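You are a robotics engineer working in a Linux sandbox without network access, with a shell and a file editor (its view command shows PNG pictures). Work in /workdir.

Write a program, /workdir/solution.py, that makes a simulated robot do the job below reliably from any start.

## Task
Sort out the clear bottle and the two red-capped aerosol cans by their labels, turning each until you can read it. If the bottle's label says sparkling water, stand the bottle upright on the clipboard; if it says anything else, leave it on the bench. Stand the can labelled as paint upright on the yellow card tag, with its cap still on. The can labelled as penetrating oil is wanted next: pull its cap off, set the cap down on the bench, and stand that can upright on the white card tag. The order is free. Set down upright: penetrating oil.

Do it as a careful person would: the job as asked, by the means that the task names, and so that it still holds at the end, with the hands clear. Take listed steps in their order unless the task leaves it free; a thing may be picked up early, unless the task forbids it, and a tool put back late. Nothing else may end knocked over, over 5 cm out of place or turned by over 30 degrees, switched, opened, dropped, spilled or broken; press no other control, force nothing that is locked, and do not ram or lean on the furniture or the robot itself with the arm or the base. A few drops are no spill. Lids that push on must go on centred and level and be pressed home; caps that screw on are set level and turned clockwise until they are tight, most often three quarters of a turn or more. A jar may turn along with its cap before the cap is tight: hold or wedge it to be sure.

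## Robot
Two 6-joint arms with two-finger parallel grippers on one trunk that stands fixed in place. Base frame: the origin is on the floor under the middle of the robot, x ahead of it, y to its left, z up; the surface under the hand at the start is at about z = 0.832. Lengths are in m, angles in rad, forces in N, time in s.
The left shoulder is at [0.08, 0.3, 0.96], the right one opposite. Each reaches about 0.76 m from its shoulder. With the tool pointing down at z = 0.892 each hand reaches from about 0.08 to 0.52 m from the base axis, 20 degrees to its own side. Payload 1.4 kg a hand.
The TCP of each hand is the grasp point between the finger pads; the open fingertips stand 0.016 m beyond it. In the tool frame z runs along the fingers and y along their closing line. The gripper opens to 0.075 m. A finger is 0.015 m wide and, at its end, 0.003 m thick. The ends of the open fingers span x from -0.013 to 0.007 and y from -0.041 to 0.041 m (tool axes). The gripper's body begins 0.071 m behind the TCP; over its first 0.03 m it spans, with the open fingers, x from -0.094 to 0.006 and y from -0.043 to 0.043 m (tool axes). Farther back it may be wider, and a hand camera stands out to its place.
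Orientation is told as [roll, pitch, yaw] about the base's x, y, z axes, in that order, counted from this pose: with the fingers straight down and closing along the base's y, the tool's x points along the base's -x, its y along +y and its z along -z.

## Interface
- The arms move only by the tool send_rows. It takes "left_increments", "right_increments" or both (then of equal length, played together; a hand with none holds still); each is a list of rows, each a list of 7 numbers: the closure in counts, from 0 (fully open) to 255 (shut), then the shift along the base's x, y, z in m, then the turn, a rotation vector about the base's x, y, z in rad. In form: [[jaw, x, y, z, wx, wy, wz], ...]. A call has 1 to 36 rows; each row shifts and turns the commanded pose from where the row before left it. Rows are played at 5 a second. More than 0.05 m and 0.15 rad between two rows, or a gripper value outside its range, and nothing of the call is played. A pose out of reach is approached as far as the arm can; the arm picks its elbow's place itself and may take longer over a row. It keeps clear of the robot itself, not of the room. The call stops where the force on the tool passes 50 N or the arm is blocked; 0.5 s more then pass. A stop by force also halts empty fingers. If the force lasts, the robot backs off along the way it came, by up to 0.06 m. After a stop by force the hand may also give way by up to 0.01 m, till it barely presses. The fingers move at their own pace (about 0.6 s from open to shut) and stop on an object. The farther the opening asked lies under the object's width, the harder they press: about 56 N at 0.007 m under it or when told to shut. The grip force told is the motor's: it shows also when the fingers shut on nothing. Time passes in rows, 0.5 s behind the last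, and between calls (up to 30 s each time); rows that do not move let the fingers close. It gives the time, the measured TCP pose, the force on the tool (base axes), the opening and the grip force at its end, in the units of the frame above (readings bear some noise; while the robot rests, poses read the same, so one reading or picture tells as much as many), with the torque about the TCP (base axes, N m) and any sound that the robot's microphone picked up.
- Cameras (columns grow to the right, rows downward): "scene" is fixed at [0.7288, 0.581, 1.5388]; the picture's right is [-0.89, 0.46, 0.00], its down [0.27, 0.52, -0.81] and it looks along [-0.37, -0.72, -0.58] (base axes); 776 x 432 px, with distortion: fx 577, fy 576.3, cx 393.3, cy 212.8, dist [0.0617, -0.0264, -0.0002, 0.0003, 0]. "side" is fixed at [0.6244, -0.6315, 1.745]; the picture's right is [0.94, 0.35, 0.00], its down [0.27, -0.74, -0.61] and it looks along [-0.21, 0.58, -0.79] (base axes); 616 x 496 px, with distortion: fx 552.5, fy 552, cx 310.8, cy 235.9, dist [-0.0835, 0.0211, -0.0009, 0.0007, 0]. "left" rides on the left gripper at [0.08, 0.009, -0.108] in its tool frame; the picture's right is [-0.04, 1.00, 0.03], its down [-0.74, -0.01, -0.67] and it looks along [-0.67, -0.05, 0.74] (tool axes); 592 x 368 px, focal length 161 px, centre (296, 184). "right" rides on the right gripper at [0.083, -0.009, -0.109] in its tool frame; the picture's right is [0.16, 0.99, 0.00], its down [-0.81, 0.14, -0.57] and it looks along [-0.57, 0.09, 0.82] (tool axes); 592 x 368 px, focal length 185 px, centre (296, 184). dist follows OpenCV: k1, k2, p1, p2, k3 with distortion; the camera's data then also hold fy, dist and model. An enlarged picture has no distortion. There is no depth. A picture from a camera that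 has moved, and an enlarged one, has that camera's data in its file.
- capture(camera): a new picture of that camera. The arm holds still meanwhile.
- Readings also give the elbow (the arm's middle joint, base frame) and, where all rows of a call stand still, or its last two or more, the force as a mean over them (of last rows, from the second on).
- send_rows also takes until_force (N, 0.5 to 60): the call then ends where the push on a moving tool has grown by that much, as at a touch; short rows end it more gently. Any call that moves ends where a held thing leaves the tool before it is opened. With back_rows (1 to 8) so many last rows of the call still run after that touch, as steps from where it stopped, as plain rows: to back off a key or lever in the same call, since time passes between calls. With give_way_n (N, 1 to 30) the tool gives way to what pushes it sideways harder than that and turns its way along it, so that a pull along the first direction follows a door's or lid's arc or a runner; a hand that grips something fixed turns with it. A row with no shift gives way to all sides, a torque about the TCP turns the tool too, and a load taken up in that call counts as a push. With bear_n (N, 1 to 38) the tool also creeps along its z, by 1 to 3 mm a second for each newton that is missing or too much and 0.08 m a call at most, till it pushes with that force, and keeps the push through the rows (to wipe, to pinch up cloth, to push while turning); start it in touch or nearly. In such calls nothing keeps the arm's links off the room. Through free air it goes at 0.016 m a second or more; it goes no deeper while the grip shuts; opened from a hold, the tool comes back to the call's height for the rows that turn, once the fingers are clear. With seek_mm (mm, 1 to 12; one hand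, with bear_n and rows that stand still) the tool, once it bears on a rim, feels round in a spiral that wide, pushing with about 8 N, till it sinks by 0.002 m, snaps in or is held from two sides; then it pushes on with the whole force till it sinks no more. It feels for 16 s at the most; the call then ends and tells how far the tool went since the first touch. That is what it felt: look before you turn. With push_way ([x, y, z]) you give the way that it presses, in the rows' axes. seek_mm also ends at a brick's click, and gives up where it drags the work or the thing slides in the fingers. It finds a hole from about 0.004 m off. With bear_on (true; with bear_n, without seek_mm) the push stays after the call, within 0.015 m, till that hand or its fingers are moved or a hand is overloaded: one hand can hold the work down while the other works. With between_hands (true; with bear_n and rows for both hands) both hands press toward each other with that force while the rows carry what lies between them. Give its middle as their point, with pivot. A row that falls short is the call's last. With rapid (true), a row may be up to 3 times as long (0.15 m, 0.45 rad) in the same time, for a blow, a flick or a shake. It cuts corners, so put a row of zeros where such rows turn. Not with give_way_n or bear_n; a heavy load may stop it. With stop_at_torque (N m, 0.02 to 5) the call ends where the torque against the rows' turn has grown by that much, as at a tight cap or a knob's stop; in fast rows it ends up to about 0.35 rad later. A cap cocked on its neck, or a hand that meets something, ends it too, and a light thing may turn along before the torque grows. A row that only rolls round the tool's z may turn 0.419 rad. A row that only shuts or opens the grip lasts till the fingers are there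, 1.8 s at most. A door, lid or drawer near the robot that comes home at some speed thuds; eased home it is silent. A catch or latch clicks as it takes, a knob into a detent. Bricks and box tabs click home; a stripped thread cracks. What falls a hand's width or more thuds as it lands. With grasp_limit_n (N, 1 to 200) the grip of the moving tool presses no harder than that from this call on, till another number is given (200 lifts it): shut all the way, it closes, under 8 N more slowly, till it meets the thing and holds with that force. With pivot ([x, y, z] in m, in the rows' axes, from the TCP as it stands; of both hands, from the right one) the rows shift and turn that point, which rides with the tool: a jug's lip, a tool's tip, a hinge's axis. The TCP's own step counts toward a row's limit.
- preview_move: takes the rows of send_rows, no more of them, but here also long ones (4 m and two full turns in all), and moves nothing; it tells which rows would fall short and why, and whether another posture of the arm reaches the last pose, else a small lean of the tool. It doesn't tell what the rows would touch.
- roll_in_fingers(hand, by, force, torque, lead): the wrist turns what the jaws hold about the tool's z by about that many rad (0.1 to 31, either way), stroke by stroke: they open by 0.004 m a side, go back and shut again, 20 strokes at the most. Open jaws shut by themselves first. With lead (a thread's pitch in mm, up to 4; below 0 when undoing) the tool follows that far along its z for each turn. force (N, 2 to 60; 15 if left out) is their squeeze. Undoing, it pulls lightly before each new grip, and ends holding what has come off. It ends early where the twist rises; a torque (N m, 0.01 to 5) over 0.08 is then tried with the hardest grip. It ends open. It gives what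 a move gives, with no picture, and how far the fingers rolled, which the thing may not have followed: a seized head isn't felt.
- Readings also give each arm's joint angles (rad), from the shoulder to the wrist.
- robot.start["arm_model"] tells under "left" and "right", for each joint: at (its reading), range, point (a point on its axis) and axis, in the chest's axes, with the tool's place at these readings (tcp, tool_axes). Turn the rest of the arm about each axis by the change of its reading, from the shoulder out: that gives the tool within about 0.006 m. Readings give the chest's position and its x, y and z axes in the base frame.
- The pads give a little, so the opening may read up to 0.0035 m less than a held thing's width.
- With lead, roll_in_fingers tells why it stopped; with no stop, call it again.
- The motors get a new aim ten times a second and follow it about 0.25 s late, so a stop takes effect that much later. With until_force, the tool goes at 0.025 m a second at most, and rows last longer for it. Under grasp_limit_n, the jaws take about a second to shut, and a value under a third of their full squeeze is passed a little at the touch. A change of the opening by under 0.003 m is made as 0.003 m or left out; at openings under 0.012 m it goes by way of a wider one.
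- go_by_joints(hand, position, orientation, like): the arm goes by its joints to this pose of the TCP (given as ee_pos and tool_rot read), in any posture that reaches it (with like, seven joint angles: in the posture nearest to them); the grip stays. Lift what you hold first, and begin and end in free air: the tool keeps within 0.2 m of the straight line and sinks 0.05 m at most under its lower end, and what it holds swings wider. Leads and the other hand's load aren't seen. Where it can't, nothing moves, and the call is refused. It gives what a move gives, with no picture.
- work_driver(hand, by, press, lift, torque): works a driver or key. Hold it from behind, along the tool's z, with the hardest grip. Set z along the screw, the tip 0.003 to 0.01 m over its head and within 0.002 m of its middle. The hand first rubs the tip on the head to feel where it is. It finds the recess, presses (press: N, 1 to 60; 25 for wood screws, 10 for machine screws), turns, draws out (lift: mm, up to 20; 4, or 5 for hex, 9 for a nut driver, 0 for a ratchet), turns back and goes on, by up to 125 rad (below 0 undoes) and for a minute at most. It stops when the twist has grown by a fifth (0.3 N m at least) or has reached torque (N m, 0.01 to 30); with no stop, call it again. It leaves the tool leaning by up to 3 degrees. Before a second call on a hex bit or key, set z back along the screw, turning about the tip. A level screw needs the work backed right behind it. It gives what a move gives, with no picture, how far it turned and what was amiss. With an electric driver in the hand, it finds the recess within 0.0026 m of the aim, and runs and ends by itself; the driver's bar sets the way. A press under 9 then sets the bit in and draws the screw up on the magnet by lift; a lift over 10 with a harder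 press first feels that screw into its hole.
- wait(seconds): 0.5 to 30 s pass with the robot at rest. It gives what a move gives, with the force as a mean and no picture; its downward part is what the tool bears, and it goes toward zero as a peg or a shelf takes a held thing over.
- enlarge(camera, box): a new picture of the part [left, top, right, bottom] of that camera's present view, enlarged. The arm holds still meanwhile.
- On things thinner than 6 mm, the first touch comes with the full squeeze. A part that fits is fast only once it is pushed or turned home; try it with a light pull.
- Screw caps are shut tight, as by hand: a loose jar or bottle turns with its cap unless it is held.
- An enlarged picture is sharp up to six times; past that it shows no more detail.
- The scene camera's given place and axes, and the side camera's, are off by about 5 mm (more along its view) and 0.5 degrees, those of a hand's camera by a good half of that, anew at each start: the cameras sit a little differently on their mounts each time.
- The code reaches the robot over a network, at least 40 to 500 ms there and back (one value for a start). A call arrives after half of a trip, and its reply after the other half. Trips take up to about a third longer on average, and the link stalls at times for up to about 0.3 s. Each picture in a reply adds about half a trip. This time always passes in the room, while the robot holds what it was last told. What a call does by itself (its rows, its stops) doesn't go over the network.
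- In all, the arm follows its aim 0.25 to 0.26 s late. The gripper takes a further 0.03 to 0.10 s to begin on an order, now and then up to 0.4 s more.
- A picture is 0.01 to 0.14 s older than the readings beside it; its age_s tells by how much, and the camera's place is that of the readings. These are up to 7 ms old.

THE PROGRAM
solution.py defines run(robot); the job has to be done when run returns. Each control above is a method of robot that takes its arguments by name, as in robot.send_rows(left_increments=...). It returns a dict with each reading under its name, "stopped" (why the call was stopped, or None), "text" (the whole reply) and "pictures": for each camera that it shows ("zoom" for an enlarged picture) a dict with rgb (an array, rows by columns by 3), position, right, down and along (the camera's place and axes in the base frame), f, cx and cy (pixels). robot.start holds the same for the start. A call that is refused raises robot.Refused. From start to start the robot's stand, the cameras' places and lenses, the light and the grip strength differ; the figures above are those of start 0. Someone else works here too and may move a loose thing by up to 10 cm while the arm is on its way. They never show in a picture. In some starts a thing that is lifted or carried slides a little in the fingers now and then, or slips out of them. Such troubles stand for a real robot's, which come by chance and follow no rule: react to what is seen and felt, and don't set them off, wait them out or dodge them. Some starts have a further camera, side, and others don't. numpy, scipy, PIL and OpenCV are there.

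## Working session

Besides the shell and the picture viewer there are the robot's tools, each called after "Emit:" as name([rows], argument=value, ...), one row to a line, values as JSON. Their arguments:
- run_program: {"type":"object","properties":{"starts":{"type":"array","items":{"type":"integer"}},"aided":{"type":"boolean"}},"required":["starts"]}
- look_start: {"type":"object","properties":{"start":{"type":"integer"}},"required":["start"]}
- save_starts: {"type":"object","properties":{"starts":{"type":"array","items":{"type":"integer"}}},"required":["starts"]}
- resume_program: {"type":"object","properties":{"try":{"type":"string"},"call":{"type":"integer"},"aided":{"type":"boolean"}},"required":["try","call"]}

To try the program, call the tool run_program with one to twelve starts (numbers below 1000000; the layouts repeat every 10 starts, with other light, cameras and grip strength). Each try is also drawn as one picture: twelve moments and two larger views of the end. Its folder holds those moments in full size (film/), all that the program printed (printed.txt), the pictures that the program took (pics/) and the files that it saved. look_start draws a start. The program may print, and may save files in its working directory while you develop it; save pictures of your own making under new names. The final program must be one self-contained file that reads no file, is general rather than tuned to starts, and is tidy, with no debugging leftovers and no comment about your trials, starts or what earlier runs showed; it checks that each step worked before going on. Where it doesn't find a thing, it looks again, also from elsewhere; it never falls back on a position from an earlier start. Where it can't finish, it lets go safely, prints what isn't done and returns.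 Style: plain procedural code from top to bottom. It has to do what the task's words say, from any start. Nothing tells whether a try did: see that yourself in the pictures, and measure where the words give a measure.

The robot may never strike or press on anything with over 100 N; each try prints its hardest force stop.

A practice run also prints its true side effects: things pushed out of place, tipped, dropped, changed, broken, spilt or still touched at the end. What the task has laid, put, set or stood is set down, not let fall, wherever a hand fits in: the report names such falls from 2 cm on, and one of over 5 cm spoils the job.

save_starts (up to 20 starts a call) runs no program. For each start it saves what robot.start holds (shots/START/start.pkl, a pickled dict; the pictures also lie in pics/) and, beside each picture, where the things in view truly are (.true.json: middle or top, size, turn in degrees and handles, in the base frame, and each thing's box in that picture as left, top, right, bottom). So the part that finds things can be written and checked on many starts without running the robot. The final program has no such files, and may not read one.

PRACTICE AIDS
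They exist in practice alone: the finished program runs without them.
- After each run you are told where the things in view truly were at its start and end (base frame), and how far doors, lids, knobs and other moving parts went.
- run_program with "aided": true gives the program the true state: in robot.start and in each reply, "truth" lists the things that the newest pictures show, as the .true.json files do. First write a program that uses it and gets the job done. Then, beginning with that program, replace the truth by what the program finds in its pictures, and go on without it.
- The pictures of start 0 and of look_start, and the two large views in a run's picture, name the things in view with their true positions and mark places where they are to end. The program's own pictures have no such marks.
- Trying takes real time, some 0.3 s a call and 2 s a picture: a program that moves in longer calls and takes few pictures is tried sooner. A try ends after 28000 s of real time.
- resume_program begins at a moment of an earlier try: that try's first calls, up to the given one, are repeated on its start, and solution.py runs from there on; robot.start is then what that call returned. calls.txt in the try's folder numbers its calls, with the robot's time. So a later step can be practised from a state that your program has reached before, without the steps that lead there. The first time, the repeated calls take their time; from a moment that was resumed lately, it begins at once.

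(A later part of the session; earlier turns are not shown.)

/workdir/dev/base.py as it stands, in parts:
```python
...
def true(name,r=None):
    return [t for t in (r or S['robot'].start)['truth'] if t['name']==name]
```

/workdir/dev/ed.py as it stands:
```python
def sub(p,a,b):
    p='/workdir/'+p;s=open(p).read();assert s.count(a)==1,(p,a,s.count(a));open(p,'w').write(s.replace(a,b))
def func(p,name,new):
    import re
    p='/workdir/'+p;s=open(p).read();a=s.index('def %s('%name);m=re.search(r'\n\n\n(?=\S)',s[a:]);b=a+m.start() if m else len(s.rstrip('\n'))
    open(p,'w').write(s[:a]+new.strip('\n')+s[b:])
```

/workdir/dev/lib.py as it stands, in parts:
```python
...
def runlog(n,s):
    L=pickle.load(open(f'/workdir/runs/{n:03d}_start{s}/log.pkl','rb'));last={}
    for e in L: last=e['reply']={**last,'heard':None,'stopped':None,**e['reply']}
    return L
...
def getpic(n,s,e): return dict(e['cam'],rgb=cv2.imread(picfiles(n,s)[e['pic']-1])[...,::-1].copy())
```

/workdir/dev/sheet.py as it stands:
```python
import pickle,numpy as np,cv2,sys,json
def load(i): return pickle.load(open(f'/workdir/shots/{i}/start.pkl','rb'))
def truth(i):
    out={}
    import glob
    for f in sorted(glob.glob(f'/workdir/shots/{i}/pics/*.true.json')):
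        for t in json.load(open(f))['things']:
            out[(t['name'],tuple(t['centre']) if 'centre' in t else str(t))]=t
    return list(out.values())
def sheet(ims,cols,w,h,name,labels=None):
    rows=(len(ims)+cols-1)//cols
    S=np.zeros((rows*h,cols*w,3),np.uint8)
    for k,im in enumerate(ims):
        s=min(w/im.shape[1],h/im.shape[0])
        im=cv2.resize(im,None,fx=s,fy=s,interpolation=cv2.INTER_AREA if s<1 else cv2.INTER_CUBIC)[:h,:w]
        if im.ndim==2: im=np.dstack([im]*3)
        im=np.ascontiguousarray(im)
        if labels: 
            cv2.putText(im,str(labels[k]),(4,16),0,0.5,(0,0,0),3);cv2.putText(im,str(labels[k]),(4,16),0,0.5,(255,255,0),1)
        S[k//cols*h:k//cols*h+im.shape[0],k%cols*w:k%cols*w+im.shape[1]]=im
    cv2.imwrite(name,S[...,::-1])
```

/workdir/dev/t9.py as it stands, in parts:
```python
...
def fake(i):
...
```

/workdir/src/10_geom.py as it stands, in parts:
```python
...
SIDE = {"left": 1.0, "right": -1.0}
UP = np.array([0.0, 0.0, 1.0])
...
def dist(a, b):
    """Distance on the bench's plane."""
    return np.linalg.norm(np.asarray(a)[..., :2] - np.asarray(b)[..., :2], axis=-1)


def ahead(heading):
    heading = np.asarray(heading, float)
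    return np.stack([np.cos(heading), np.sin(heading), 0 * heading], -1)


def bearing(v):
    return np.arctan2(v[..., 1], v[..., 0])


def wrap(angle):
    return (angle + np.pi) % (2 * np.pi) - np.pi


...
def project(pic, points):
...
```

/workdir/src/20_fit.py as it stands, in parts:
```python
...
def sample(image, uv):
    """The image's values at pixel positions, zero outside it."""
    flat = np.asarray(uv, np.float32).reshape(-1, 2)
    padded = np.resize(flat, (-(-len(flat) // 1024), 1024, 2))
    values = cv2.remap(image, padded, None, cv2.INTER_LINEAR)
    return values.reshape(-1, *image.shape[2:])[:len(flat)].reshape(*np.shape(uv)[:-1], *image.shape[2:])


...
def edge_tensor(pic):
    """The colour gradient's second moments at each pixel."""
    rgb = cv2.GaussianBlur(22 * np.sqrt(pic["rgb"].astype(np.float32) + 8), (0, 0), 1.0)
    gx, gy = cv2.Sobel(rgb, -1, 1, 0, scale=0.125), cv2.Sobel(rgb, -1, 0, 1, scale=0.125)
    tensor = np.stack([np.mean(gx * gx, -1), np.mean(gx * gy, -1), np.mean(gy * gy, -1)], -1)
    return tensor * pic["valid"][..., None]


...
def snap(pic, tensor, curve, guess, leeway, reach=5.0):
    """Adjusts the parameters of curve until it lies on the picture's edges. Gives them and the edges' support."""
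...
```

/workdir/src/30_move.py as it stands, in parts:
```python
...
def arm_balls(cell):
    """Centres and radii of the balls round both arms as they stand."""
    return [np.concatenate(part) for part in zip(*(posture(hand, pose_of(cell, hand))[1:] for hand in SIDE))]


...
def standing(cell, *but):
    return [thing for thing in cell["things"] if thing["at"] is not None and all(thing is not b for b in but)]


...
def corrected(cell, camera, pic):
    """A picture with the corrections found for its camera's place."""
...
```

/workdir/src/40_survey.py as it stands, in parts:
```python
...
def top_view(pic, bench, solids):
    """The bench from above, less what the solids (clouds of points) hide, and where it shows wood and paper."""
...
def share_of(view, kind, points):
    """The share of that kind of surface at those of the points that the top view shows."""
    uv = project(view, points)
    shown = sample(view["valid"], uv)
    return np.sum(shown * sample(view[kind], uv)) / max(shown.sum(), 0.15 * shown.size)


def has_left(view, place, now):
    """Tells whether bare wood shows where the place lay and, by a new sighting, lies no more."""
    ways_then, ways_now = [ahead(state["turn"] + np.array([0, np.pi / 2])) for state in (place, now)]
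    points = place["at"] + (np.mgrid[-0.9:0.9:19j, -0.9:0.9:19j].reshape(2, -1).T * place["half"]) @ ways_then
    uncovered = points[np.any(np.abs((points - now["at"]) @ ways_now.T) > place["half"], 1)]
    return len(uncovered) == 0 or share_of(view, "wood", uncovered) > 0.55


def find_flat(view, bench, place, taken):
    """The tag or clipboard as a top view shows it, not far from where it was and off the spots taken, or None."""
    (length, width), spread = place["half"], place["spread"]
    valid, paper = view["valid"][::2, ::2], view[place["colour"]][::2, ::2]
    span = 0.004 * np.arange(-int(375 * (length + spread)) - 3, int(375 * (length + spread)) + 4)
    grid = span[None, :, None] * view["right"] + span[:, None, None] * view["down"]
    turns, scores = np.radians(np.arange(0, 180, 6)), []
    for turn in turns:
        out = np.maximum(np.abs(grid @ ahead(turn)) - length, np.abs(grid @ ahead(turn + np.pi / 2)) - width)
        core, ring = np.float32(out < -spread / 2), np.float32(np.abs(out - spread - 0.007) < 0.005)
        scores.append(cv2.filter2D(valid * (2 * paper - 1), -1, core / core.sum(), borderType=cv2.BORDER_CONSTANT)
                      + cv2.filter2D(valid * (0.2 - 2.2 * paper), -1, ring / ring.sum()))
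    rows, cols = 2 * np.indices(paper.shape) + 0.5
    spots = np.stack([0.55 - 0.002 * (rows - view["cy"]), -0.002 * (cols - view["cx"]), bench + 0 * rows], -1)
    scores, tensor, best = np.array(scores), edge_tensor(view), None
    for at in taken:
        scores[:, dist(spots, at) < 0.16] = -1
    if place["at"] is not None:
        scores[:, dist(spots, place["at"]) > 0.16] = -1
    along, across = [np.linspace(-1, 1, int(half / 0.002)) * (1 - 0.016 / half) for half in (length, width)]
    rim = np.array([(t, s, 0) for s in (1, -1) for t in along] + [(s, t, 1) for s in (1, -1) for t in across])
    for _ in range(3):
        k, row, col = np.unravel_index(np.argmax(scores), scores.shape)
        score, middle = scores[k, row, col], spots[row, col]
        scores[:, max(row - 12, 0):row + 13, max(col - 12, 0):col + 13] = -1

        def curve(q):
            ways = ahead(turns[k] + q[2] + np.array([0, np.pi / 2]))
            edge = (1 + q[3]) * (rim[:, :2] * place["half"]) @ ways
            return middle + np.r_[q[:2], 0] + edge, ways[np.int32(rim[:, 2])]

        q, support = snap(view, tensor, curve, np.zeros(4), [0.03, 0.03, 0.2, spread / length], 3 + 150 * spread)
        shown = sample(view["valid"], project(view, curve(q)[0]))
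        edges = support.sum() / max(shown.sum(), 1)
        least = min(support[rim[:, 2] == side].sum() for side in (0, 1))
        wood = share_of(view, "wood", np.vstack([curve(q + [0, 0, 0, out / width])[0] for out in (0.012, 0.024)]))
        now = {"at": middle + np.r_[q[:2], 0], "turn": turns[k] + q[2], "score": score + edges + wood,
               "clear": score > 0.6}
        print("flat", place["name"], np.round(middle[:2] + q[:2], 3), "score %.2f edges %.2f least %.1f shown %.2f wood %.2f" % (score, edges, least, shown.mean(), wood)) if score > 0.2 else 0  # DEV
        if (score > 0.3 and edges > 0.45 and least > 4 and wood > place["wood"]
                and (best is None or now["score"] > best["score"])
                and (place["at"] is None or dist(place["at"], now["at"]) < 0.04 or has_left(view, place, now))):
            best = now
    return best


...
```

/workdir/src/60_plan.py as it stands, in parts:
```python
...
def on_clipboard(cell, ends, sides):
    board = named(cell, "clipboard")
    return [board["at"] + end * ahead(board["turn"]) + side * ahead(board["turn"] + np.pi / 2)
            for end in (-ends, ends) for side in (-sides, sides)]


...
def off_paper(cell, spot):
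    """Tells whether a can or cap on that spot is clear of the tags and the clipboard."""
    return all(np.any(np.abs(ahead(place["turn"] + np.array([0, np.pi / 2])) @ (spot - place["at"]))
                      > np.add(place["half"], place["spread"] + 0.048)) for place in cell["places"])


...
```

```bash
cd /workdir; grep -nE "^(survey|carry|uncap|Trouble|Only|flat clipboard|hover)" runs/020_start87/trace.txt | cut -c1-230 | tail -48; echo ======; grep -nE "^(survey|carry|uncap|Trouble|Only|flat white|hover)" runs/020_start81/trace.txt | cut -c1-230 | tail -34
```

```text
786:flat clipboard [ 0.411 -0.335] score 0.82 edges 0.53 least 54.8 shown 1.00 wood 0.66
787:flat clipboard [ 0.489 -0.357] score 0.65 edges 0.77 least 45.0 shown 0.70 wood 0.99
788:flat clipboard [ 0.422 -0.325] score 0.43 edges 0.38 least 38.8 shown 1.00 wood 0.74
801:flat clipboard [ 0.554 -0.365] score 0.64 edges 0.23 least 11.3 shown 0.79 wood 0.67
802:flat clipboard [ 0.492 -0.358] score 0.62 edges 0.48 least 34.9 shown 0.61 wood 0.83
803:flat clipboard [ 0.405 -0.341] score 0.52 edges 0.63 least 1.1 shown 0.33 wood 0.87
826:flat clipboard [ 0.48  -0.359] score 0.74 edges 0.40 least 7.5 shown 0.78 wood 0.79
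827:flat clipboard [ 0.483 -0.355] score 0.73 edges 0.84 least 12.9 shown 0.40 wood 1.00
828:flat clipboard [ 0.406 -0.342] score 0.62 edges 0.76 least 1.1 shown 0.36 wood 0.99
841:flat clipboard [ 0.48  -0.359] score 0.74 edges 0.40 least 6.8 shown 0.78 wood 0.79
842:flat clipboard [ 0.483 -0.355] score 0.72 edges 0.84 least 12.9 shown 0.40 wood 1.00
843:flat clipboard [ 0.404 -0.342] score 0.62 edges 0.74 least 1.1 shown 0.37 wood 0.99
890:flat clipboard [ 0.411 -0.335] score 0.82 edges 0.54 least 56.0 shown 1.00 wood 0.65
891:flat clipboard [ 0.489 -0.357] score 0.66 edges 0.77 least 46.3 shown 0.71 wood 0.98
892:flat clipboard [ 0.422 -0.324] score 0.43 edges 0.37 least 39.0 shown 1.00 wood 0.74
904:flat clipboard [ 0.487 -0.353] score 0.65 edges 0.82 least 57.0 shown 0.90 wood 1.00
905:flat clipboard [ 0.568 -0.366] score 0.44 edges 0.72 least 55.6 shown 0.78 wood 0.77
906:flat clipboard [ 0.408 -0.344] score 0.33 edges 0.58 least 36.2 shown 0.82 wood 0.80
911:survey {'clipboard': [0.566, -0.363], 'flask': [0.756, 0.19], 'one can': [0.623, -0.098], 'the bottle': [0.562, -0.371], 'the other can': [0.377, 0.068], 'white tag': [0.389, 0.054], 'yellow tag': [0.618, -0.091]} {'scene': [6
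923:flat clipboard [ 0.411 -0.335] score 0.82 edges 0.54 least 55.3 shown 1.00 wood 0.65
924:flat clipboard [ 0.489 -0.357] score 0.66 edges 0.77 least 46.7 shown 0.71 wood 0.98
925:flat clipboard [ 0.422 -0.325] score 0.43 edges 0.38 least 38.9 shown 1.00 wood 0.73
939:flat clipboard [ 0.487 -0.353] score 0.66 edges 0.82 least 56.9 shown 0.90 wood 1.00
940:flat clipboard [ 0.568 -0.366] score 0.44 edges 0.72 least 55.2 shown 0.78 wood 0.76
941:flat clipboard [ 0.404 -0.343] score 0.32 edges 0.40 least 36.1 shown 0.87 wood 0.82
946:survey {'clipboard': [0.566, -0.363], 'flask': [0.756, 0.19], 'one can': [0.623, -0.098], 'the bottle': [0.562, -0.371], 'the cap': [0.521, 0.248], 'the other can': [0.377, 0.069], 'white tag': [0.389, 0.054], 'yellow tag': [0
958:flat clipboard [ 0.411 -0.335] score 0.80 edges 0.54 least 55.4 shown 1.00 wood 0.65
959:flat clipboard [ 0.489 -0.357] score 0.66 edges 0.77 least 46.1 shown 0.70 wood 0.99
960:flat clipboard [ 0.424 -0.322] score 0.43 edges 0.33 least 38.7 shown 1.00 wood 0.77
974:flat clipboard [ 0.484 -0.344] score 0.66 edges 0.83 least 56.8 shown 0.90 wood 1.00
975:flat clipboard [ 0.565 -0.357] score 0.44 edges 0.71 least 54.6 shown 0.78 wood 0.77
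976:flat clipboard [ 0.405 -0.335] score 0.31 edges 0.58 least 36.2 shown 0.82 wood 0.80
981:survey {'clipboard': [0.566, -0.363], 'flask': [0.757, 0.187], 'one can': [0.623, -0.098], 'the bottle': [0.562, -0.371], 'the cap': [0.521, 0.248], 'the other can': [0.377, 0.069], 'white tag': [0.389, 0.054], 'yellow tag': [
982:carry the other can right 0 [[377.0, 69.0, 50.0], [389.0, 54.0, 50.0], [389.0, 54.0, 50.0]]
995:flat clipboard [ 0.411 -0.335] score 0.82 edges 0.54 least 55.5 shown 1.00 wood 0.65
996:flat clipboard [ 0.489 -0.357] score 0.66 edges 0.76 least 45.1 shown 0.70 wood 0.99
997:flat clipboard [ 0.422 -0.325] score 0.43 edges 0.38 least 39.2 shown 1.00 wood 0.73
1012:flat clipboard [ 0.411 -0.335] score 0.80 edges 0.53 least 54.3 shown 1.00 wood 0.65
1013:flat clipboard [ 0.489 -0.357] score 0.66 edges 0.77 least 45.1 shown 0.70 wood 0.98
1014:flat clipboard [ 0.422 -0.314] score 0.42 edges 0.27 least 23.1 shown 0.94 wood 0.86
1041:hover [[-3.0, -0.0, 0.0], [2.0, -10.0, 0.0]]
1062:flat clipboard [ 0.411 -0.335] score 0.82 edges 0.54 least 56.2 shown 1.00 wood 0.65
1063:flat clipboard [ 0.489 -0.357] score 0.66 edges 0.77 least 46.2 shown 0.70 wood 0.98
1064:flat clipboard [ 0.422 -0.325] score 0.42 edges 0.38 least 39.0 shown 1.00 wood 0.73
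1078:flat clipboard [ 0.484 -0.344] score 0.66 edges 0.83 least 56.8 shown 0.90 wood 1.00
1079:flat clipboard [ 0.565 -0.357] score 0.44 edges 0.71 least 54.6 shown 0.78 wood 0.77
1080:flat clipboard [ 0.405 -0.335] score 0.32 edges 0.58 least 36.4 shown 0.82 wood 0.80
1085:survey {'clipboard': [0.566, -0.363], 'flask': [0.757, 0.187], 'one can': [0.623, -0.098], 'the bottle': [0.562, -0.371], 'the cap': [0.521, 0.248], 'the other can': [0.386, 0.056], 'white tag': [0.389, 0.054], 'yellow tag': 
======
163:Trouble: one can seems to have moved
177:flat white tag [0.374 0.064] score 0.29 edges 0.84 least 7.0 shown 0.39 wood 1.00
200:flat white tag [0.377 0.062] score 1.17 edges 0.81 least 31.3 shown 1.00 wood 0.98
202:survey {'clipboard': [0.488, -0.325], 'one can': [0.494, 0.088], 'the bottle': [0.43, -0.069], 'the other can': [0.491, 0.268], 'white tag': [0.376, 0.064], 'yellow tag': [0.606, -0.067]} {'scene': [-1.0, 1.0, 0.0], 'right': [
203:carry one can left 3 [[494.0, 88.0, -30.0], [560.0, 0.0, -60.0], [606.0, -67.0, -60.0]]
215:flat white tag [0.374 0.064] score 0.29 edges 0.84 least 7.0 shown 0.39 wood 1.00
228:flat white tag [0.374 0.064] score 0.29 edges 0.84 least 7.1 shown 0.39 wood 1.00
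265:hover [[1.0, 2.0, 0.0], [-1.0, 2.0, 0.0]]
285:flat white tag [0.374 0.064] score 0.29 edges 0.83 least 7.1 shown 0.39 wood 1.00
308:flat white tag [0.386 0.065] score 1.18 edges 0.82 least 31.2 shown 1.00 wood 0.99
310:survey {'clipboard': [0.488, -0.325], 'one can': [0.608, -0.06], 'the bottle': [0.43, -0.069], 'the other can': [0.491, 0.268], 'white tag': [0.376, 0.064], 'yellow tag': [0.606, -0.067]} {'scene': [-1.0, 1.0, 0.0], 'right': [
311:Only a test: stale white tag [ 73. -17.   0.]
312:carry the bottle right 6 [[430.0, -69.0, 20.0], [440.0, -200.0, 0.0], [488.0, -325.0, -40.0]]
324:flat white tag [0.374 0.064] score 0.29 edges 0.83 least 6.7 shown 0.39 wood 1.00
337:flat white tag [0.374 0.064] score 0.29 edges 0.83 least 7.0 shown 0.39 wood 1.00
385:hover [[4.0, 1.0, 0.0], [4.0, 3.0, 0.0]]
404:flat white tag [0.375 0.065] score 1.16 edges 0.80 least 30.5 shown 1.00 wood 0.99
406:survey {'clipboard': [0.488, -0.325], 'one can': [0.608, -0.06], 'the bottle': [0.487, -0.322], 'the other can': [0.491, 0.268], 'white tag': [0.375, 0.064], 'yellow tag': [0.606, -0.067]} {'scene': [-1.0, 1.0, 0.0], 'right': 
407:carry the other can right 4 [[491.0, 268.0, 50.0], [480.0, 160.0, 50.0], [375.0, 64.0, 50.0]]
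419:flat white tag [0.375 0.065] score 1.16 edges 0.80 least 30.3 shown 1.00 wood 1.00
432:flat white tag [0.375 0.065] score 1.12 edges 0.80 least 25.4 shown 0.94 wood 1.00
473:hover [[-5.0, -3.0, 0.0]]
493:flat white tag [0.375 0.065] score 0.39 edges 0.79 least 14.7 shown 0.63 wood 1.00
495:survey {'clipboard': [0.488, -0.325], 'one can': [0.608, -0.06], 'the bottle': [0.487, -0.323], 'the other can': [0.375, 0.064], 'white tag': [0.375, 0.064], 'yellow tag': [0.606, -0.067]} {'scene': [-1.0, 1.0, 0.0], 'right': 
506:flat white tag [0.375 0.065] score 0.39 edges 0.79 least 14.8 shown 0.63 wood 1.00
508:survey {'clipboard': [0.488, -0.325], 'one can': [0.608, -0.06], 'the bottle': [0.487, -0.322], 'the other can': [0.375, 0.065], 'white tag': [0.375, 0.064], 'yellow tag': [0.606, -0.067]} {'scene': [-1.0, 1.0, 0.0], 'right': 
509:uncap right 7 [ 90. -90.] 4 [ 0.4823  0.2727  0.8561 -0.5236  0.8   ]
521:flat white tag [0.375 0.065] score 0.33 edges 0.78 least 14.4 shown 0.64 wood 1.00
620:flat white tag [0.374 0.066] score 0.39 edges 0.81 least 14.3 shown 0.63 wood 1.00
622:survey {'clipboard': [0.488, -0.325], 'one can': [0.608, -0.06], 'the bottle': [0.487, -0.323], 'the other can': [0.376, 0.065], 'white tag': [0.375, 0.064], 'yellow tag': [0.606, -0.067]} {'scene': [-1.0, 1.0, 0.0], 'right': 
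635:flat white tag [0.375 0.066] score 0.39 edges 0.81 least 14.3 shown 0.63 wood 1.00
637:survey {'clipboard': [0.488, -0.325], 'one can': [0.608, -0.06], 'the bottle': [0.487, -0.322], 'the cap': [0.478, 0.274], 'the other can': [0.376, 0.065], 'white tag': [0.375, 0.064], 'yellow tag': [0.606, -0.067]} {'scene': 
650:flat white tag [0.374 0.066] score 0.39 edges 0.82 least 14.3 shown 0.63 wood 1.00
652:survey {'clipboard': [0.488, -0.325], 'one can': [0.608, -0.06], 'the bottle': [0.487, -0.322], 'the cap': [0.478, 0.274], 'the other can': [0.376, 0.065], 'white tag': [0.375, 0.064], 'yellow tag': [0.606, -0.067]} {'scene': 
```

```bash
cd /workdir; grep -nE "^(survey|carry|uncap|Trouble|Only|flat clipboard|hover)|capture .* scan" runs/020_start87/trace.txt | cut -c1-150 | head -78; grep -m1 "^survey" runs/020_start87/trace.txt; cd dev; cat > fl4.py <<'E'
import lib
from t9 import *
n,s=int(sys.argv[1]),int(sys.argv[2]);ims=[]
L=runlog(n,s)
W=[e for e in L if e['name']=='capture' and 'scan' in e['stack']]
first=[e for e in L if 'read_labels' in e['stack']][0]['cell']
for e in W[:2]:
    cell=dict(first,reply=e['reply']);pic=getpic(n,s,e);b=cell['bench']
    solids=[np.vstack([t['at']+(t['shape']['radius']+.004)*ahead(np.arange(0,6.3,.3))+z*UP for z in(0,t['shape']['height'])]) for t in standing(cell)]
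    cube=2*np.indices((2,2,2)).reshape(3,8).T-1
    solids+=[c+r*cube for c,r in zip(*arm_balls(cell))]
    v=top_view(pic,b,solids)
    a=np.uint8(v['rgb']*(.6+.4*v['valid'][...,None])).copy();w=np.uint8(np.dstack([v['wood'],v['white'],v['white']])*255*(.6+.4*v['valid'][...,None])).copy()
    ims+=[a,w]
sheet(ims,2,661,341,'../view/a.png')
E
python3 fl4.py 20 87
```

```text
18:flat clipboard [ 0.56  -0.384] score 0.91 edges 0.60 least 65.6 shown 1.00 wood 0.79
19:flat clipboard [ 0.535 -0.33 ] score 0.71 edges 0.59 least 45.3 shown 0.64 wood 0.88
20:flat clipboard [ 0.479 -0.37 ] score 0.61 edges 0.56 least 41.1 shown 0.92 wood 1.00
34:flat clipboard [ 0.474 -0.334] score 1.08 edges 0.80 least 61.6 shown 0.94 wood 1.00
35:flat clipboard [ 0.503 -0.339] score 0.61 edges 0.67 least 26.9 shown 0.85 wood 0.84
36:flat clipboard [ 0.41  -0.324] score 0.54 edges 0.27 least 21.4 shown 1.00 wood 0.61
53:flat clipboard [ 0.515 -0.337] score 0.78 edges 0.32 least 16.5 shown 0.72 wood 0.86
54:flat clipboard [ 0.441 -0.319] score 0.57 edges 0.42 least 29.6 shown 0.82 wood 0.74
55:flat clipboard [ 0.418 -0.357] score 0.48 edges 0.07 least 3.4 shown 1.00 wood 0.64
67:flat clipboard [ 0.488 -0.342] score 1.12 edges 0.71 least 48.1 shown 0.86 wood 1.00
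68:flat clipboard [ 0.545 -0.354] score 0.65 edges 0.50 least 14.9 shown 0.99 wood 0.70
69:flat clipboard [ 0.416 -0.329] score 0.57 edges 0.37 least 27.8 shown 0.82 wood 0.65
72:survey {'clipboard': [0.56, -0.377], 'flask': [0.749, 0.176], 'one can': [0.505, 0.042], 'the bottle': [0.452, -0.108], 'the other can': [0.515, 0.
105:flat clipboard [ 0.566 -0.37 ] score 0.90 edges 0.59 least 65.2 shown 1.00 wood 0.78
106:flat clipboard [ 0.485 -0.356] score 0.62 edges 0.58 least 46.4 shown 0.92 wood 1.00
107:flat clipboard [ 0.542 -0.316] score 0.61 edges 0.60 least 45.7 shown 0.64 wood 0.88
110:survey {'clipboard': [0.566, -0.363], 'flask': [0.756, 0.19], 'one can': [0.512, 0.056], 'the bottle': [0.458, -0.093], 'the other can': [0.522, 0
111:Only a test: stale the bottle [-60.  15.   0.]
112:carry one can left 3 [[512.0, 56.0, -40.0], [560.0, -20.0, -50.0], [618.0, -91.0, -50.0]]
125:flat clipboard [ 0.566 -0.37 ] score 0.90 edges 0.59 least 64.5 shown 1.00 wood 0.80
126:flat clipboard [ 0.487 -0.356] score 0.80 edges 0.65 least 23.6 shown 0.72 wood 0.92
127:flat clipboard [ 0.541 -0.316] score 0.59 edges 0.60 least 45.0 shown 0.64 wood 0.88
130:Trouble: the bottle seems to have moved
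143:flat clipboard [ 0.566 -0.37 ] score 0.90 edges 0.59 least 64.9 shown 1.00 wood 0.80
144:flat clipboard [ 0.485 -0.356] score 0.62 edges 0.58 least 47.2 shown 0.92 wood 1.00
145:flat clipboard [ 0.542 -0.316] score 0.61 edges 0.60 least 45.7 shown 0.64 wood 0.88
148:survey {'clipboard': [0.566, -0.363], 'flask': [0.756, 0.19], 'one can': [0.512, 0.056], 'the bottle': [0.458, -0.093], 'the other can': [0.522, 0
149:carry the bottle right 5 [[458.0, -93.0, -10.0], [460.0, -240.0, -10.0], [566.0, -363.0, -10.0]]
160:flat clipboard [ 0.566 -0.37 ] score 0.90 edges 0.59 least 64.3 shown 1.00 wood 0.78
161:flat clipboard [ 0.485 -0.356] score 0.62 edges 0.59 least 45.9 shown 0.92 wood 1.00
162:flat clipboard [ 0.542 -0.316] score 0.61 edges 0.59 least 45.3 shown 0.64 wood 0.88
175:flat clipboard [ 0.566 -0.37 ] score 0.90 edges 0.59 least 64.9 shown 1.00 wood 0.79
176:flat clipboard [ 0.484 -0.356] score 0.67 edges 0.63 least 42.0 shown 0.85 wood 0.96
177:flat clipboard [ 0.542 -0.316] score 0.61 edges 0.60 least 46.1 shown 0.64 wood 0.88
226:hover [[-3.0, -2.0, 0.0], [-3.0, 6.0, 0.0]]
245:flat clipboard [ 0.485 -0.355] score 0.80 edges 0.59 least 45.4 shown 0.92 wood 1.00
246:flat clipboard [ 0.411 -0.335] score 0.76 edges 0.53 least 56.8 shown 1.00 wood 0.62
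247:flat clipboard [ 0.486 -0.356] score 0.40 edges 0.59 least 46.6 shown 0.92 wood 1.00
259:flat clipboard [ 0.482 -0.337] score 0.67 edges 0.83 least 56.8 shown 0.90 wood 1.00
260:flat clipboard [ 0.563 -0.35 ] score 0.44 edges 0.72 least 55.3 shown 0.79 wood 0.77
261:flat clipboard [ 0.399 -0.327] score 0.32 edges 0.39 least 36.4 shown 0.88 wood 0.81
266:survey {'clipboard': [0.566, -0.363], 'flask': [0.756, 0.19], 'one can': [0.512, 0.056], 'the bottle': [0.562, -0.371], 'the other can': [0.522, 0
267:Only a test: stale yellow tag [ 49. -69.   0.]
268:carry one can right 4 [[512.0, 56.0, 0.0], [580.0, -60.0, -10.0], [667.0, -160.0, -10.0]]
279:flat clipboard [ 0.484 -0.355] score 0.87 edges 0.63 least 39.8 shown 0.85 wood 0.99
280:flat clipboard [ 0.437 -0.346] score 0.74 edges 0.24 least 20.4 shown 0.99 wood 0.61
281:flat clipboard [ 0.562 -0.362] score 0.40 edges 0.54 least 53.3 shown 0.89 wood 0.70
284:Trouble: yellow tag seems to have moved
295:flat clipboard [ 0.485 -0.355] score 0.80 edges 0.59 least 45.4 shown 0.92 wood 1.00
296:flat clipboard [ 0.411 -0.335] score 0.76 edges 0.54 least 56.6 shown 1.00 wood 0.63
297:flat clipboard [ 0.485 -0.355] score 0.40 edges 0.58 least 46.1 shown 0.92 wood 1.00
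309:flat clipboard [ 0.483 -0.336] score 0.66 edges 0.82 least 57.5 shown 0.91 wood 1.00
310:flat clipboard [ 0.564 -0.35 ] score 0.44 edges 0.72 least 55.6 shown 0.78 wood 0.76
311:flat clipboard [ 0.404 -0.328] score 0.33 edges 0.58 least 38.5 shown 0.83 wood 0.79
316:survey {'clipboard': [0.566, -0.363], 'flask': [0.756, 0.19], 'one can': [0.512, 0.056], 'the bottle': [0.562, -0.371], 'the other can': [0.522, 0
317:carry one can left 3 [[512.0, 56.0, -40.0], [540.0, -20.0, -40.0], [618.0, -91.0, -40.0]]
328:flat clipboard [ 0.491 -0.357] score 0.93 edges 0.52 least 39.0 shown 0.80 wood 0.90
329:flat clipboard [ 0.447 -0.348] score 0.64 edges 0.34 least 28.4 shown 0.78 wood 0.59
330:flat clipboard [ 0.456 -0.391] score 0.34 edges 0.32 least 23.9 shown 0.66 wood 0.66
343:flat clipboard [ 0.485 -0.355] score 0.79 edges 0.59 least 47.9 shown 0.92 wood 1.00
344:flat clipboard [ 0.413 -0.34 ] score 0.75 edges 0.51 least 57.7 shown 1.00 wood 0.65
345:flat clipboard [ 0.485 -0.355] score 0.40 edges 0.59 least 47.7 shown 0.92 wood 1.00
384:hover [[-1.0, -9.0, 0.0], [-2.0, -1.0, 0.0]]
403:flat clipboard [ 0.411 -0.335] score 0.82 edges 0.54 least 55.8 shown 1.00 wood 0.65
404:flat clipboard [ 0.489 -0.357] score 0.66 edges 0.77 least 43.5 shown 0.69 wood 0.99
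405:flat clipboard [ 0.422 -0.325] score 0.44 edges 0.38 least 39.7 shown 1.00 wood 0.74
417:flat clipboard [ 0.483 -0.336] score 0.66 edges 0.82 least 57.4 shown 0.91 wood 1.00
418:flat clipboard [ 0.564 -0.35 ] score 0.44 edges 0.72 least 55.4 shown 0.78 wood 0.76
419:flat clipboard [ 0.404 -0.328] score 0.33 edges 0.58 least 37.8 shown 0.83 wood 0.80
424:survey {'clipboard': [0.566, -0.363], 'flask': [0.757, 0.187], 'one can': [0.622, -0.11], 'the bottle': [0.562, -0.371], 'the other can': [0.522, 
425:Only a test: stale one can [-12.  26.   0.]
426:carry the other can left 4 [[522.0, 243.0, -40.0], [440.0, 140.0, -60.0], [389.0, 54.0, -70.0]]
437:flat clipboard [ 0.411 -0.335] score 0.82 edges 0.54 least 55.8 shown 1.00 wood 0.66
438:flat clipboard [ 0.489 -0.357] score 0.66 edges 0.77 least 43.6 shown 0.69 wood 0.99
439:flat clipboard [ 0.422 -0.325] score 0.44 edges 0.38 least 39.7 shown 1.00 wood 0.74
442:Trouble: one can seems to have moved
453:flat clipboard [ 0.411 -0.335] score 0.82 edges 0.54 least 55.7 shown 1.00 wood 0.65
454:flat clipboard [ 0.489 -0.357] score 0.66 edges 0.77 least 43.5 shown 0.69 wood 0.99
survey {'clipboard': [0.56, -0.377], 'flask': [0.749, 0.176], 'one can': [0.505, 0.042], 'the bottle': [0.452, -0.108], 'the other can': [0.515, 0.228], 'white tag': [0.383, 0.04], 'yellow tag': [0.611, -0.105]} {'scene': [0.0, 0.0, 0.0], 'right': [-14.0, -12.0, -5.0], 'left': [-13.0, -22.0, -15.0], 'side': [1.0, -17.0, 0.0]}
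```

View /workdir/view/a.png

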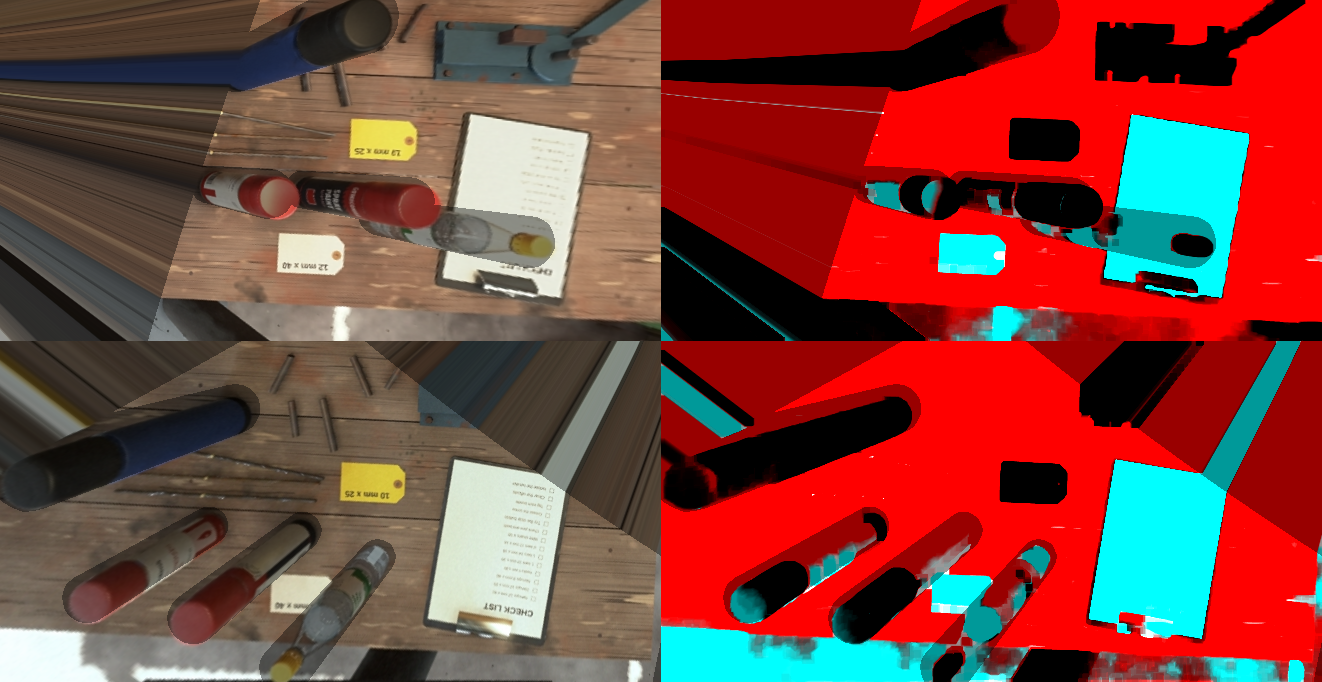

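```bash
cd /workdir/dev; cat t9.py | head -30; python3 -c "
from lib import *
np.set_printoptions(precision=3)
for i in range(20):
    T=truth(i)
    print(i,[(np.array(t['size']),t.get('foot_top_z')) for t in T if t['name']=='clipboard'][:1],[np.array(t['size']) for t in T if t['name']=='bundle tag'][:2])
"; grep -n '"half"\|"spread"\|on_clipboard' ../src/*.py
```

```text
from lib import *
import time
def fake(i):
    T=truth(i)+truth(i+10);b=foot(i,'spray can')[2]
    th=[dict(name=n,at=np.r_[foot(i,n)[:2],b],shape=SH[n]) for n in('water bottle','spray can','penetrating oil can')]
    th+=[dict(name='flask',at=np.r_[t['centre'][:2],b],shape=FLASK) for t in T if t['name']=='vacuum flask'][:1]
    tags=sorted(t['centre'] for t in T if t['name']=='bundle tag');c=[t for t in T if t['name']=='clipboard'][0]
    pl=[dict(SHEET,name='clipboard',at=np.r_[c['centre'][:2],b],turn=np.radians(c['yaw'])+(np.pi/2 if c['size'][1]>c['size'][0] else 0)),dict(TAG,turn=np.pi/2,name='y',at=np.r_[tags[-1][:2],b]),dict(TAG,turn=np.pi/2,name='w',at=np.r_[tags[0][:2],b])]
    reply={}
    for h in SIDE:
        p=np.array([0.24,0.27*SIDE[h],b+.29,-.25*SIDE[h],.9]);reply[h+'_ee_pos']=p[:3];reply[h+'_tool_rot']=Rotation.from_matrix(axes_of(p)@FINGERS_DOWN.T).as_euler('xyz')
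    return dict(things=th,places=pl,bench=b,reply=reply,offset={h:np.zeros(3) for h in SIDE},trim={h:np.eye(3) for h in SIDE},robot=__import__('types').SimpleNamespace(start={h+'_ee_pos':[.396,SIDE[h]*.3,b] for h in SIDE}),stands=[t['at'] for t in th[:3]])
def show(P): return ' '.join('(%d,%d|%d)'%(p[0]*100,p[1]*100,round(np.degrees(p[3]))) for p in P)
if __name__=='__main__':
  for i in map(int,sys.argv[1:]):
    cell=fake(i);jobs=list(zip(cell['things'],cell['places']));print('L',i)
    for _ in range(6):
        todo=[j for j in jobs if dist(j[0]['at'],j[1]['at'])>.01]
        if not todo: break
        t0=time.time();p=plan_order(cell,todo)
        print('  ',round(p['cost']),round(p['total']),p['thing']['name'][:5],p['hand'],show([p['path'][0]]+legs_of(p['path'])[::-3][::-1]),'%.0fs'%(time.time()-t0))
        p['thing']['at']=np.r_[p['path'][-1][:2],cell['bench']]
    u=plan_uncap(cell,jobs[2][0],jobs[2][0]['at']);print('   uncap',round(u['cost']),u['holder'],show([u['hold'],u['pull']]))
0 [(array([0.247, 0.346, 0.019]), [0.832, 0.851])] [array([0.127, 0.076, 0.001]), array([0.127, 0.076, 0.001])]
1 [(array([0.224, 0.314, 0.018]), [0.837, 0.854])] [array([0.127, 0.076, 0.001]), array([0.127, 0.076, 0.001])]
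2 [(array([0.225, 0.315, 0.018]), [0.841, 0.859])] [array([0.127, 0.076, 0.001]), array([0.127, 0.076, 0.001])]
3 [(array([0.246, 0.345, 0.019]), [0.827, 0.846])] [array([0.127, 0.076, 0.001]), array([0.127, 0.076, 0.001])]
4 [(array([0.212, 0.297, 0.017]), [0.827, 0.844])] [array([0.127, 0.076, 0.001]), array([0.127, 0.076, 0.001])]
5 [(array([0.213, 0.299, 0.017]), [0.832, 0.848])] [array([0.127, 0.076, 0.001]), array([0.127, 0.076, 0.001])]
6 [(array([0.239, 0.335, 0.019]), [0.842, 0.86])] [array([0.127, 0.076, 0.001]), array([0.127, 0.076, 0.001])]
7 [(array([0.246, 0.346, 0.019]), [0.838, 0.858])] [array([0.127, 0.076, 0.001]), array([0.127, 0.076, 0.001])]
8 [(array([0.222, 0.311, 0.018]), [0.828, 0.845])] [array([0.127, 0.076, 0.001]), array([0.127, 0.076, 0.001])]
9 [(array([0.218, 0.306, 0.017]), [0.824, 0.841])] [array([0.127, 0.076, 0.001]), array([0.127, 0.076, 0.001])]
10 [(array([0.247, 0.346, 0.019]), [0.832, 0.851])] [array([0.127, 0.076, 0.001]), array([0.127, 0.076, 0.001])]
11 [(array([0.224, 0.314, 0.018]), [0.837, 0.854])] [array([0.127, 0.076, 0.001]), array([0.127, 0.076, 0.001])]
12 [(array([0.225, 0.315, 0.018]), [0.841, 0.859])] [array([0.127, 0.076, 0.001]), array([0.127, 0.076, 0.001])]
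13 [(array([0.246, 0.345, 0.019]), [0.827, 0.846])] [array([0.127, 0.076, 0.001]), array([0.127, 0.076, 0.001])]
14 [(array([0.212, 0.297, 0.017]), [0.827, 0.844])] [array([0.127, 0.076, 0.001]), array([0.127, 0.076, 0.001])]
15 [(array([0.213, 0.299, 0.017]), [0.832, 0.848])] [array([0.127, 0.076, 0.001]), array([0.127, 0.076, 0.001])]
16 [(array([0.239, 0.335, 0.019]), [0.842, 0.86])] [array([0.127, 0.076, 0.001]), array([0.127, 0.076, 0.001])]
17 [(array([0.246, 0.346, 0.019]), [0.838, 0.858])] [array([0.127, 0.076, 0.001]), array([0.127, 0.076, 0.001])]
18 [(array([0.222, 0.311, 0.018]), [0.828, 0.845])] [array([0.127, 0.076, 0.001]), array([0.127, 0.076, 0.001])]
19 [(array([0.218, 0.306, 0.017]), [0.824, 0.841])] [array([0.127, 0.076, 0.001]), array([0.127, 0.076, 0.001])]
../src/40_survey.py:7:TAG = {"half": (0.0635, 0.038), "spread": 0.002, "top": 0.001, "within": 0.018, "wood": 0.7}
../src/40_survey.py:8:SHEET = {"half": (0.145, 0.102), "spread": 0.02, "top": 0.005, "within": 0.03, "wood": 0.4}
../src/40_survey.py:104:    points = place["at"] + (np.mgrid[-0.9:0.9:19j, -0.9:0.9:19j].reshape(2, -1).T * place["half"]) @ ways_then
../src/40_survey.py:105:    uncovered = points[np.any(np.abs((points - now["at"]) @ ways_now.T) > place["half"], 1)]
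../src/40_survey.py:111:    (length, width), spread = place["half"], place["spread"]
../src/40_survey.py:137:            edge = (1 + q[3]) * (rim[:, :2] * place["half"]) @ ways
../src/60_plan.py:16:def on_clipboard(cell, ends, sides):
../src/60_plan.py:25:    return standing(cell, thing) + [{"at": at, "shape": clip} for at in on_clipboard(cell, 0.14, 0.03)]
../src/60_plan.py:68:    known = [item["at"] for item in standing(cell) + cell["places"]] + cell["stands"] + on_clipboard(cell, 0.08, 0.05)
../src/60_plan.py:157:                      > np.add(place["half"], place["spread"] + 0.048)) for place in cell["places"])
```

```bash
cd /workdir/dev; cp ../src/40_survey.py 40_before.py; python3 - <<'E'
from ed import *
P='src/40_survey.py'
sub(P,'''SHEET = {"half": (0.145, 0.102),''','''SHEET = {"half": (0.152, 0.107),''')
func(P,'find_flat','''
def find_flat(view, bench, place, taken):
    """The tag or clipboard as a top view shows it, not far from where it was and off the spots taken, or None."""
    (length, width), slack = place["half"], min(place["spread"], 0.005)
    valid, paper = view["valid"][::2, ::2], view[place["colour"]][::2, ::2]
    reach, steps = int(375 * (length + place["spread"])) + 3, round(place["spread"] / 0.01)
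    span = 0.004 * np.arange(-reach, reach + 1)
    grid = span[None, :, None] * view["right"] + span[:, None, None] * view["down"]
    guesses = [(turn, 1 + 0.01 * step / length) for turn in np.radians(np.arange(0, 180, 6))
               for step in range(-steps, steps + 1)]
    scores = []
    for turn, size in guesses:
        out = np.max(np.abs(grid @ sides_of(turn).T) - size * np.array(place["half"]), -1)
        core, ring = np.float32(out < -slack / 2), np.float32(np.abs(out - slack - 0.007) < 0.005)
        scores.append(cv2.filter2D(valid * (2 * paper - 1), -1, core / core.sum(), borderType=cv2.BORDER_CONSTANT)
                      + cv2.filter2D(valid * (0.2 - 2.2 * paper), -1, ring / ring.sum()))
    rows, cols = 2 * np.indices(paper.shape) + 0.5
    spots = np.stack([0.55 - 0.002 * (rows - view["cy"]), -0.002 * (cols - view["cx"]), bench + 0 * rows], -1)
    scores, tensor, sightings = np.array(scores), edge_tensor(view), []
    for at in taken:
        scores[:, dist(spots, at) < 0.16] = -1
    if place["at"] is not None:
        scores[:, dist(spots, place["at"]) > 0.16] = -1
    along, across = [np.linspace(-1, 1, int(half / 0.002)) * (1 - 0.016 / half) for half in (length, width)]
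    rim = np.array([(t, s, 0) for s in (1, -1) for t in along] + [(s, t, 1) for s in (1, -1) for t in across])
    for _ in range(3):
        k, row, col = np.unravel_index(np.argmax(scores), scores.shape)
        score, middle, (turn, size) = scores[k, row, col], spots[row, col], guesses[k]
        scores[:, max(row - 12, 0):row + 13, max(col - 12, 0):col + 13] = -1

        def curve(q):
            ways = sides_of(turn + q[2])
            edge = (size + q[3]) * (rim[:, :2] * place["half"]) @ ways
            return middle + np.r_[q[:2], 0] + edge, ways[np.int32(rim[:, 2])]

        q, support = snap(view, tensor, curve, np.zeros(4), [0.03, 0.03, 0.2, slack / length], 3 + 150 * slack)
        shown = sample(view["valid"], project(view, curve(q)[0]))
        edges = support.sum() / max(shown.sum(), 1)
        least = min(support[rim[:, 2] == side].sum() for side in (0, 1))
        wood = share_of(view, "wood", np.vstack([curve(q + [0, 0, 0, out / width])[0] for out in (0.012, 0.024)]))
        print("flat", place["name"], np.round(middle[:2] + q[:2], 3), "score %.2f edges %.2f least %.1f shown %.2f wood %.2f size %.2f" % (score, edges, least, shown.mean(), wood, size + q[3])) if score > 0.2 else 0  # DEV
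        if score > 0.3 and edges > 0.45 and least > 4 and wood > place["wood"]:
            sightings.append({"at": middle + np.r_[q[:2], 0], "turn": turn + q[2], "score": score + edges + wood,
                              "clear": score > 0.6})
    return max((now for now in sightings if credible(view, place, now)), key=lambda now: now["score"], default=None)
''')
func(P,'has_left','''
def credible(view, place, now):
    """A sighting far from the last one counts only if it's the clearer one, or if wood shows where the place lay."""
    if place["at"] is None or dist(place["at"], now["at"]) < 0.04 or now["score"] > max(place["score"], 2.4):
        return True
    spots = np.mgrid[-0.9:0.9:19j, -0.9:0.9:19j].reshape(2, -1).T * place["half"]
    spots = place["at"] + spots @ sides_of(place["turn"])
    uncovered = spots[np.any(np.abs((spots - now["at"]) @ sides_of(now["turn"]).T) > place["half"], 1)]
    return len(uncovered) == 0 or share_of(view, "wood", uncovered) > 0.55
''')
sub('src/10_geom.py','''def bearing(v):''','''def sides_of(turn):
    """The directions of a turned rectangle's length and width."""
    return ahead(turn + np.array([0, np.pi / 2]))


def bearing(v):''')
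sub('src/60_plan.py','''np.abs(ahead(place["turn"] + np.array([0, np.pi / 2])) @ (spot - place["at"]))''','''np.abs(sides_of(place["turn"]) @ (spot - place["at"]))''')
sub('src/60_plan.py','''    return [board["at"] + end * ahead(board["turn"]) + side * ahead(board["turn"] + np.pi / 2)
            for end in (-ends, ends) for side in (-sides, sides)]''','''    return [board["at"] + [end, side] @ sides_of(board["turn"]) for end in (-ends, ends) for side in (-sides, sides)]''')
E
cat > fl5.py <<'E'
# best sighting per picture without prior, vs truth
import lib,os
from t9 import *
from multiprocessing import Pool
cv2.setNumThreads(1)
if len(sys.argv)>1: exec(open(sys.argv[1]).read(),lib.__dict__)
def one(a):
    n,s=a;L=runlog(n,s);true={k:p for k,p in zip(('clipboard','yellow tag','white tag'),fake(s%10)['places'])};out=[]
    W=[e for e in L if e['name']=='capture' and 'scan' in e['stack']]
    first=[e for e in L if 'read_labels' in e['stack']][0]['cell']
    S=[e for e in W if 'survey' in e['stack'] and 'find_all' not in e['stack']]
    pick=[(e,first,'first') for e in W[:4]]+[(e,L[min(e['n']+8,len(L)-1)]['cell'],'late') for c in('scene','side') for e in [x for x in S if x['args']['camera']==c][-1:]]
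    for e,c,when in pick:
        cell=dict(c,reply=e['reply']);cam=e['args']['camera'];pic=getpic(n,s,e);b=cell['bench']
        if cam in SIDE: pic=corrected(dict(cell,seat={cam:np.zeros(3)}),cam,pic) if np.any(cell['offset'][cam]) else pic
        elif when=='first': pic=corrected(cell,cam,pic)
        solids=[np.vstack([t['at']+(t['shape']['radius']+.004)*ahead(np.arange(0,6.3,.3))+z*UP for z in(0,t['shape']['height'])]) for t in standing(cell)]
        cube=2*np.indices((2,2,2)).reshape(3,8).T-1
        if cam not in SIDE: solids+=[c+r*cube for c,r in zip(*arm_balls(cell))]
        v=lib.top_view(pic,b,solids);p=dict(lib.SHEET,name='clipboard',colour='white',at=None)
        got=[];lib.print=lambda *a:got.append(' '.join(map(str,a[2:])));t0=time.process_time()
        f=lib.find_flat(v,b,p,[]);T=true['clipboard']
        out.append((s,when,cam,f and float(dist(f['at'],T['at'])),f and float(abs(wrap(2*(f['turn']-T['turn']))/2)),f and float(f['score']),got,time.process_time()-t0))
    return out
R=[(16,s) for s in range(70,80)]+[(10,s) for s in(50,52,53,55,56,57)]+[(15,s) for s in(63,66,67,68)]+[(17,s) for s in(80,83,84,86,88)]+[(11,s) for s in(58,59,62)]+[(13,61),(13,65),(14,60),(14,64)]+[(20,s) for s in(1433,81,85,87,89)]
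O=sum(Pool(4).map(one,R),[]);pickle.dump(O,open('fl5.pkl','wb'))
for when in('first','late'):
  for cams in(('scene','side'),('left','right')):
    A=[o for o in O if o[1]==when and o[2] in cams];F=[o for o in A if o[3] is not None]
    if A: print(when,cams[0],len(F),'/',len(A),'err mm med %.0f'%np.median([o[3]*1e3 for o in F]),'worst',[(o[0],o[2],round(o[3]*1e3),round(o[4]*57),round(o[5],2)) for o in sorted(F,key=lambda o:-o[3]-.05*o[4])[:8]],'score q',np.round(np.percentile([o[5] for o in F if o[3]<.03],[0,10,50]),2).tolist())
print('cpu',np.mean([o[7] for o in O]))
E
time python3 fl5.py 40_before.py; time python3 fl5.py
```

```text
first scene 74 / 74 err mm med 9 worst [(87, 'scene', 104, 89, 2.29), (70, 'scene', 18, 0, 2.83), (77, 'side', 18, 1, 2.61), (86, 'scene', 16, 0, 2.98), (86, 'side', 16, 0, 2.99), (74, 'scene', 15, 1, 2.86), (67, 'scene', 14, 1, 2.96), (87, 'side', 14, 0, 2.89)] score q [2.49, 2.68, 2.9]
first left 64 / 74 err mm med 25 worst [(58, 'left', 62, 3, 2.4), (53, 'right', 55, 2, 2.41), (81, 'right', 50, 4, 2.63), (78, 'left', 48, 3, 2.4), (71, 'right', 47, 4, 2.81), (61, 'right', 47, 4, 2.86), (89, 'right', 48, 1, 1.81), (88, 'left', 46, 3, 2.53)] score q [2.19, 2.42, 2.81]
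late scene 58 / 58 err mm med 9 worst [(87, 'scene', 33, 0, 2.41), (87, 'side', 20, 0, 2.46), (70, 'scene', 19, 0, 2.52), (86, 'scene', 16, 0, 2.77), (86, 'side', 16, 0, 2.98), (74, 'scene', 16, 0, 2.69), (66, 'scene', 14, 0, 2.76), (67, 'scene', 14, 1, 2.76)] score q [2.11, 2.49, 2.72]
cpu 0.22285249138834942
first scene 74 / 74 err mm med 9 worst [(87, 'scene', 31, 0, 2.38), (70, 'scene', 19, 0, 2.8), (77, 'side', 17, 1, 2.59), (86, 'scene', 16, 0, 2.9), (86, 'side', 16, 0, 2.93), (74, 'scene', 15, 0, 2.82), (67, 'scene', 14, 1, 2.87), (87, 'side', 14, 0, 2.88)] score q [2.35, 2.63, 2.83]
first left 65 / 74 err mm med 25 worst [(58, 'left', 61, 3, 2.27), (53, 'right', 55, 2, 2.5), (81, 'right', 50, 4, 2.55), (78, 'left', 48, 3, 2.29), (71, 'right', 47, 4, 2.79), (61, 'right', 47, 4, 2.84), (88, 'left', 46, 3, 2.44), (77, 'left', 46, 3, 2.31)] score q [2.12, 2.4, 2.78]
late scene 58 / 58 err mm med 9 worst [(87, 'scene', 33, 0, 2.51), (87, 'side', 20, 0, 2.57), (70, 'scene', 19, 0, 2.5), (86, 'scene', 16, 0, 2.74), (86, 'side', 16, 0, 2.93), (74, 'scene', 16, 0, 2.68), (66, 'scene', 14, 0, 2.7), (67, 'scene', 14, 1, 2.72)] score q [2.15, 2.44, 2.68]
cpu 1.1209544868737864
real	0m29.679s
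user	0m56.641s
sys	0m1.720s

real	2m3.086s
user	3m58.744s
sys	0m4.732s
```

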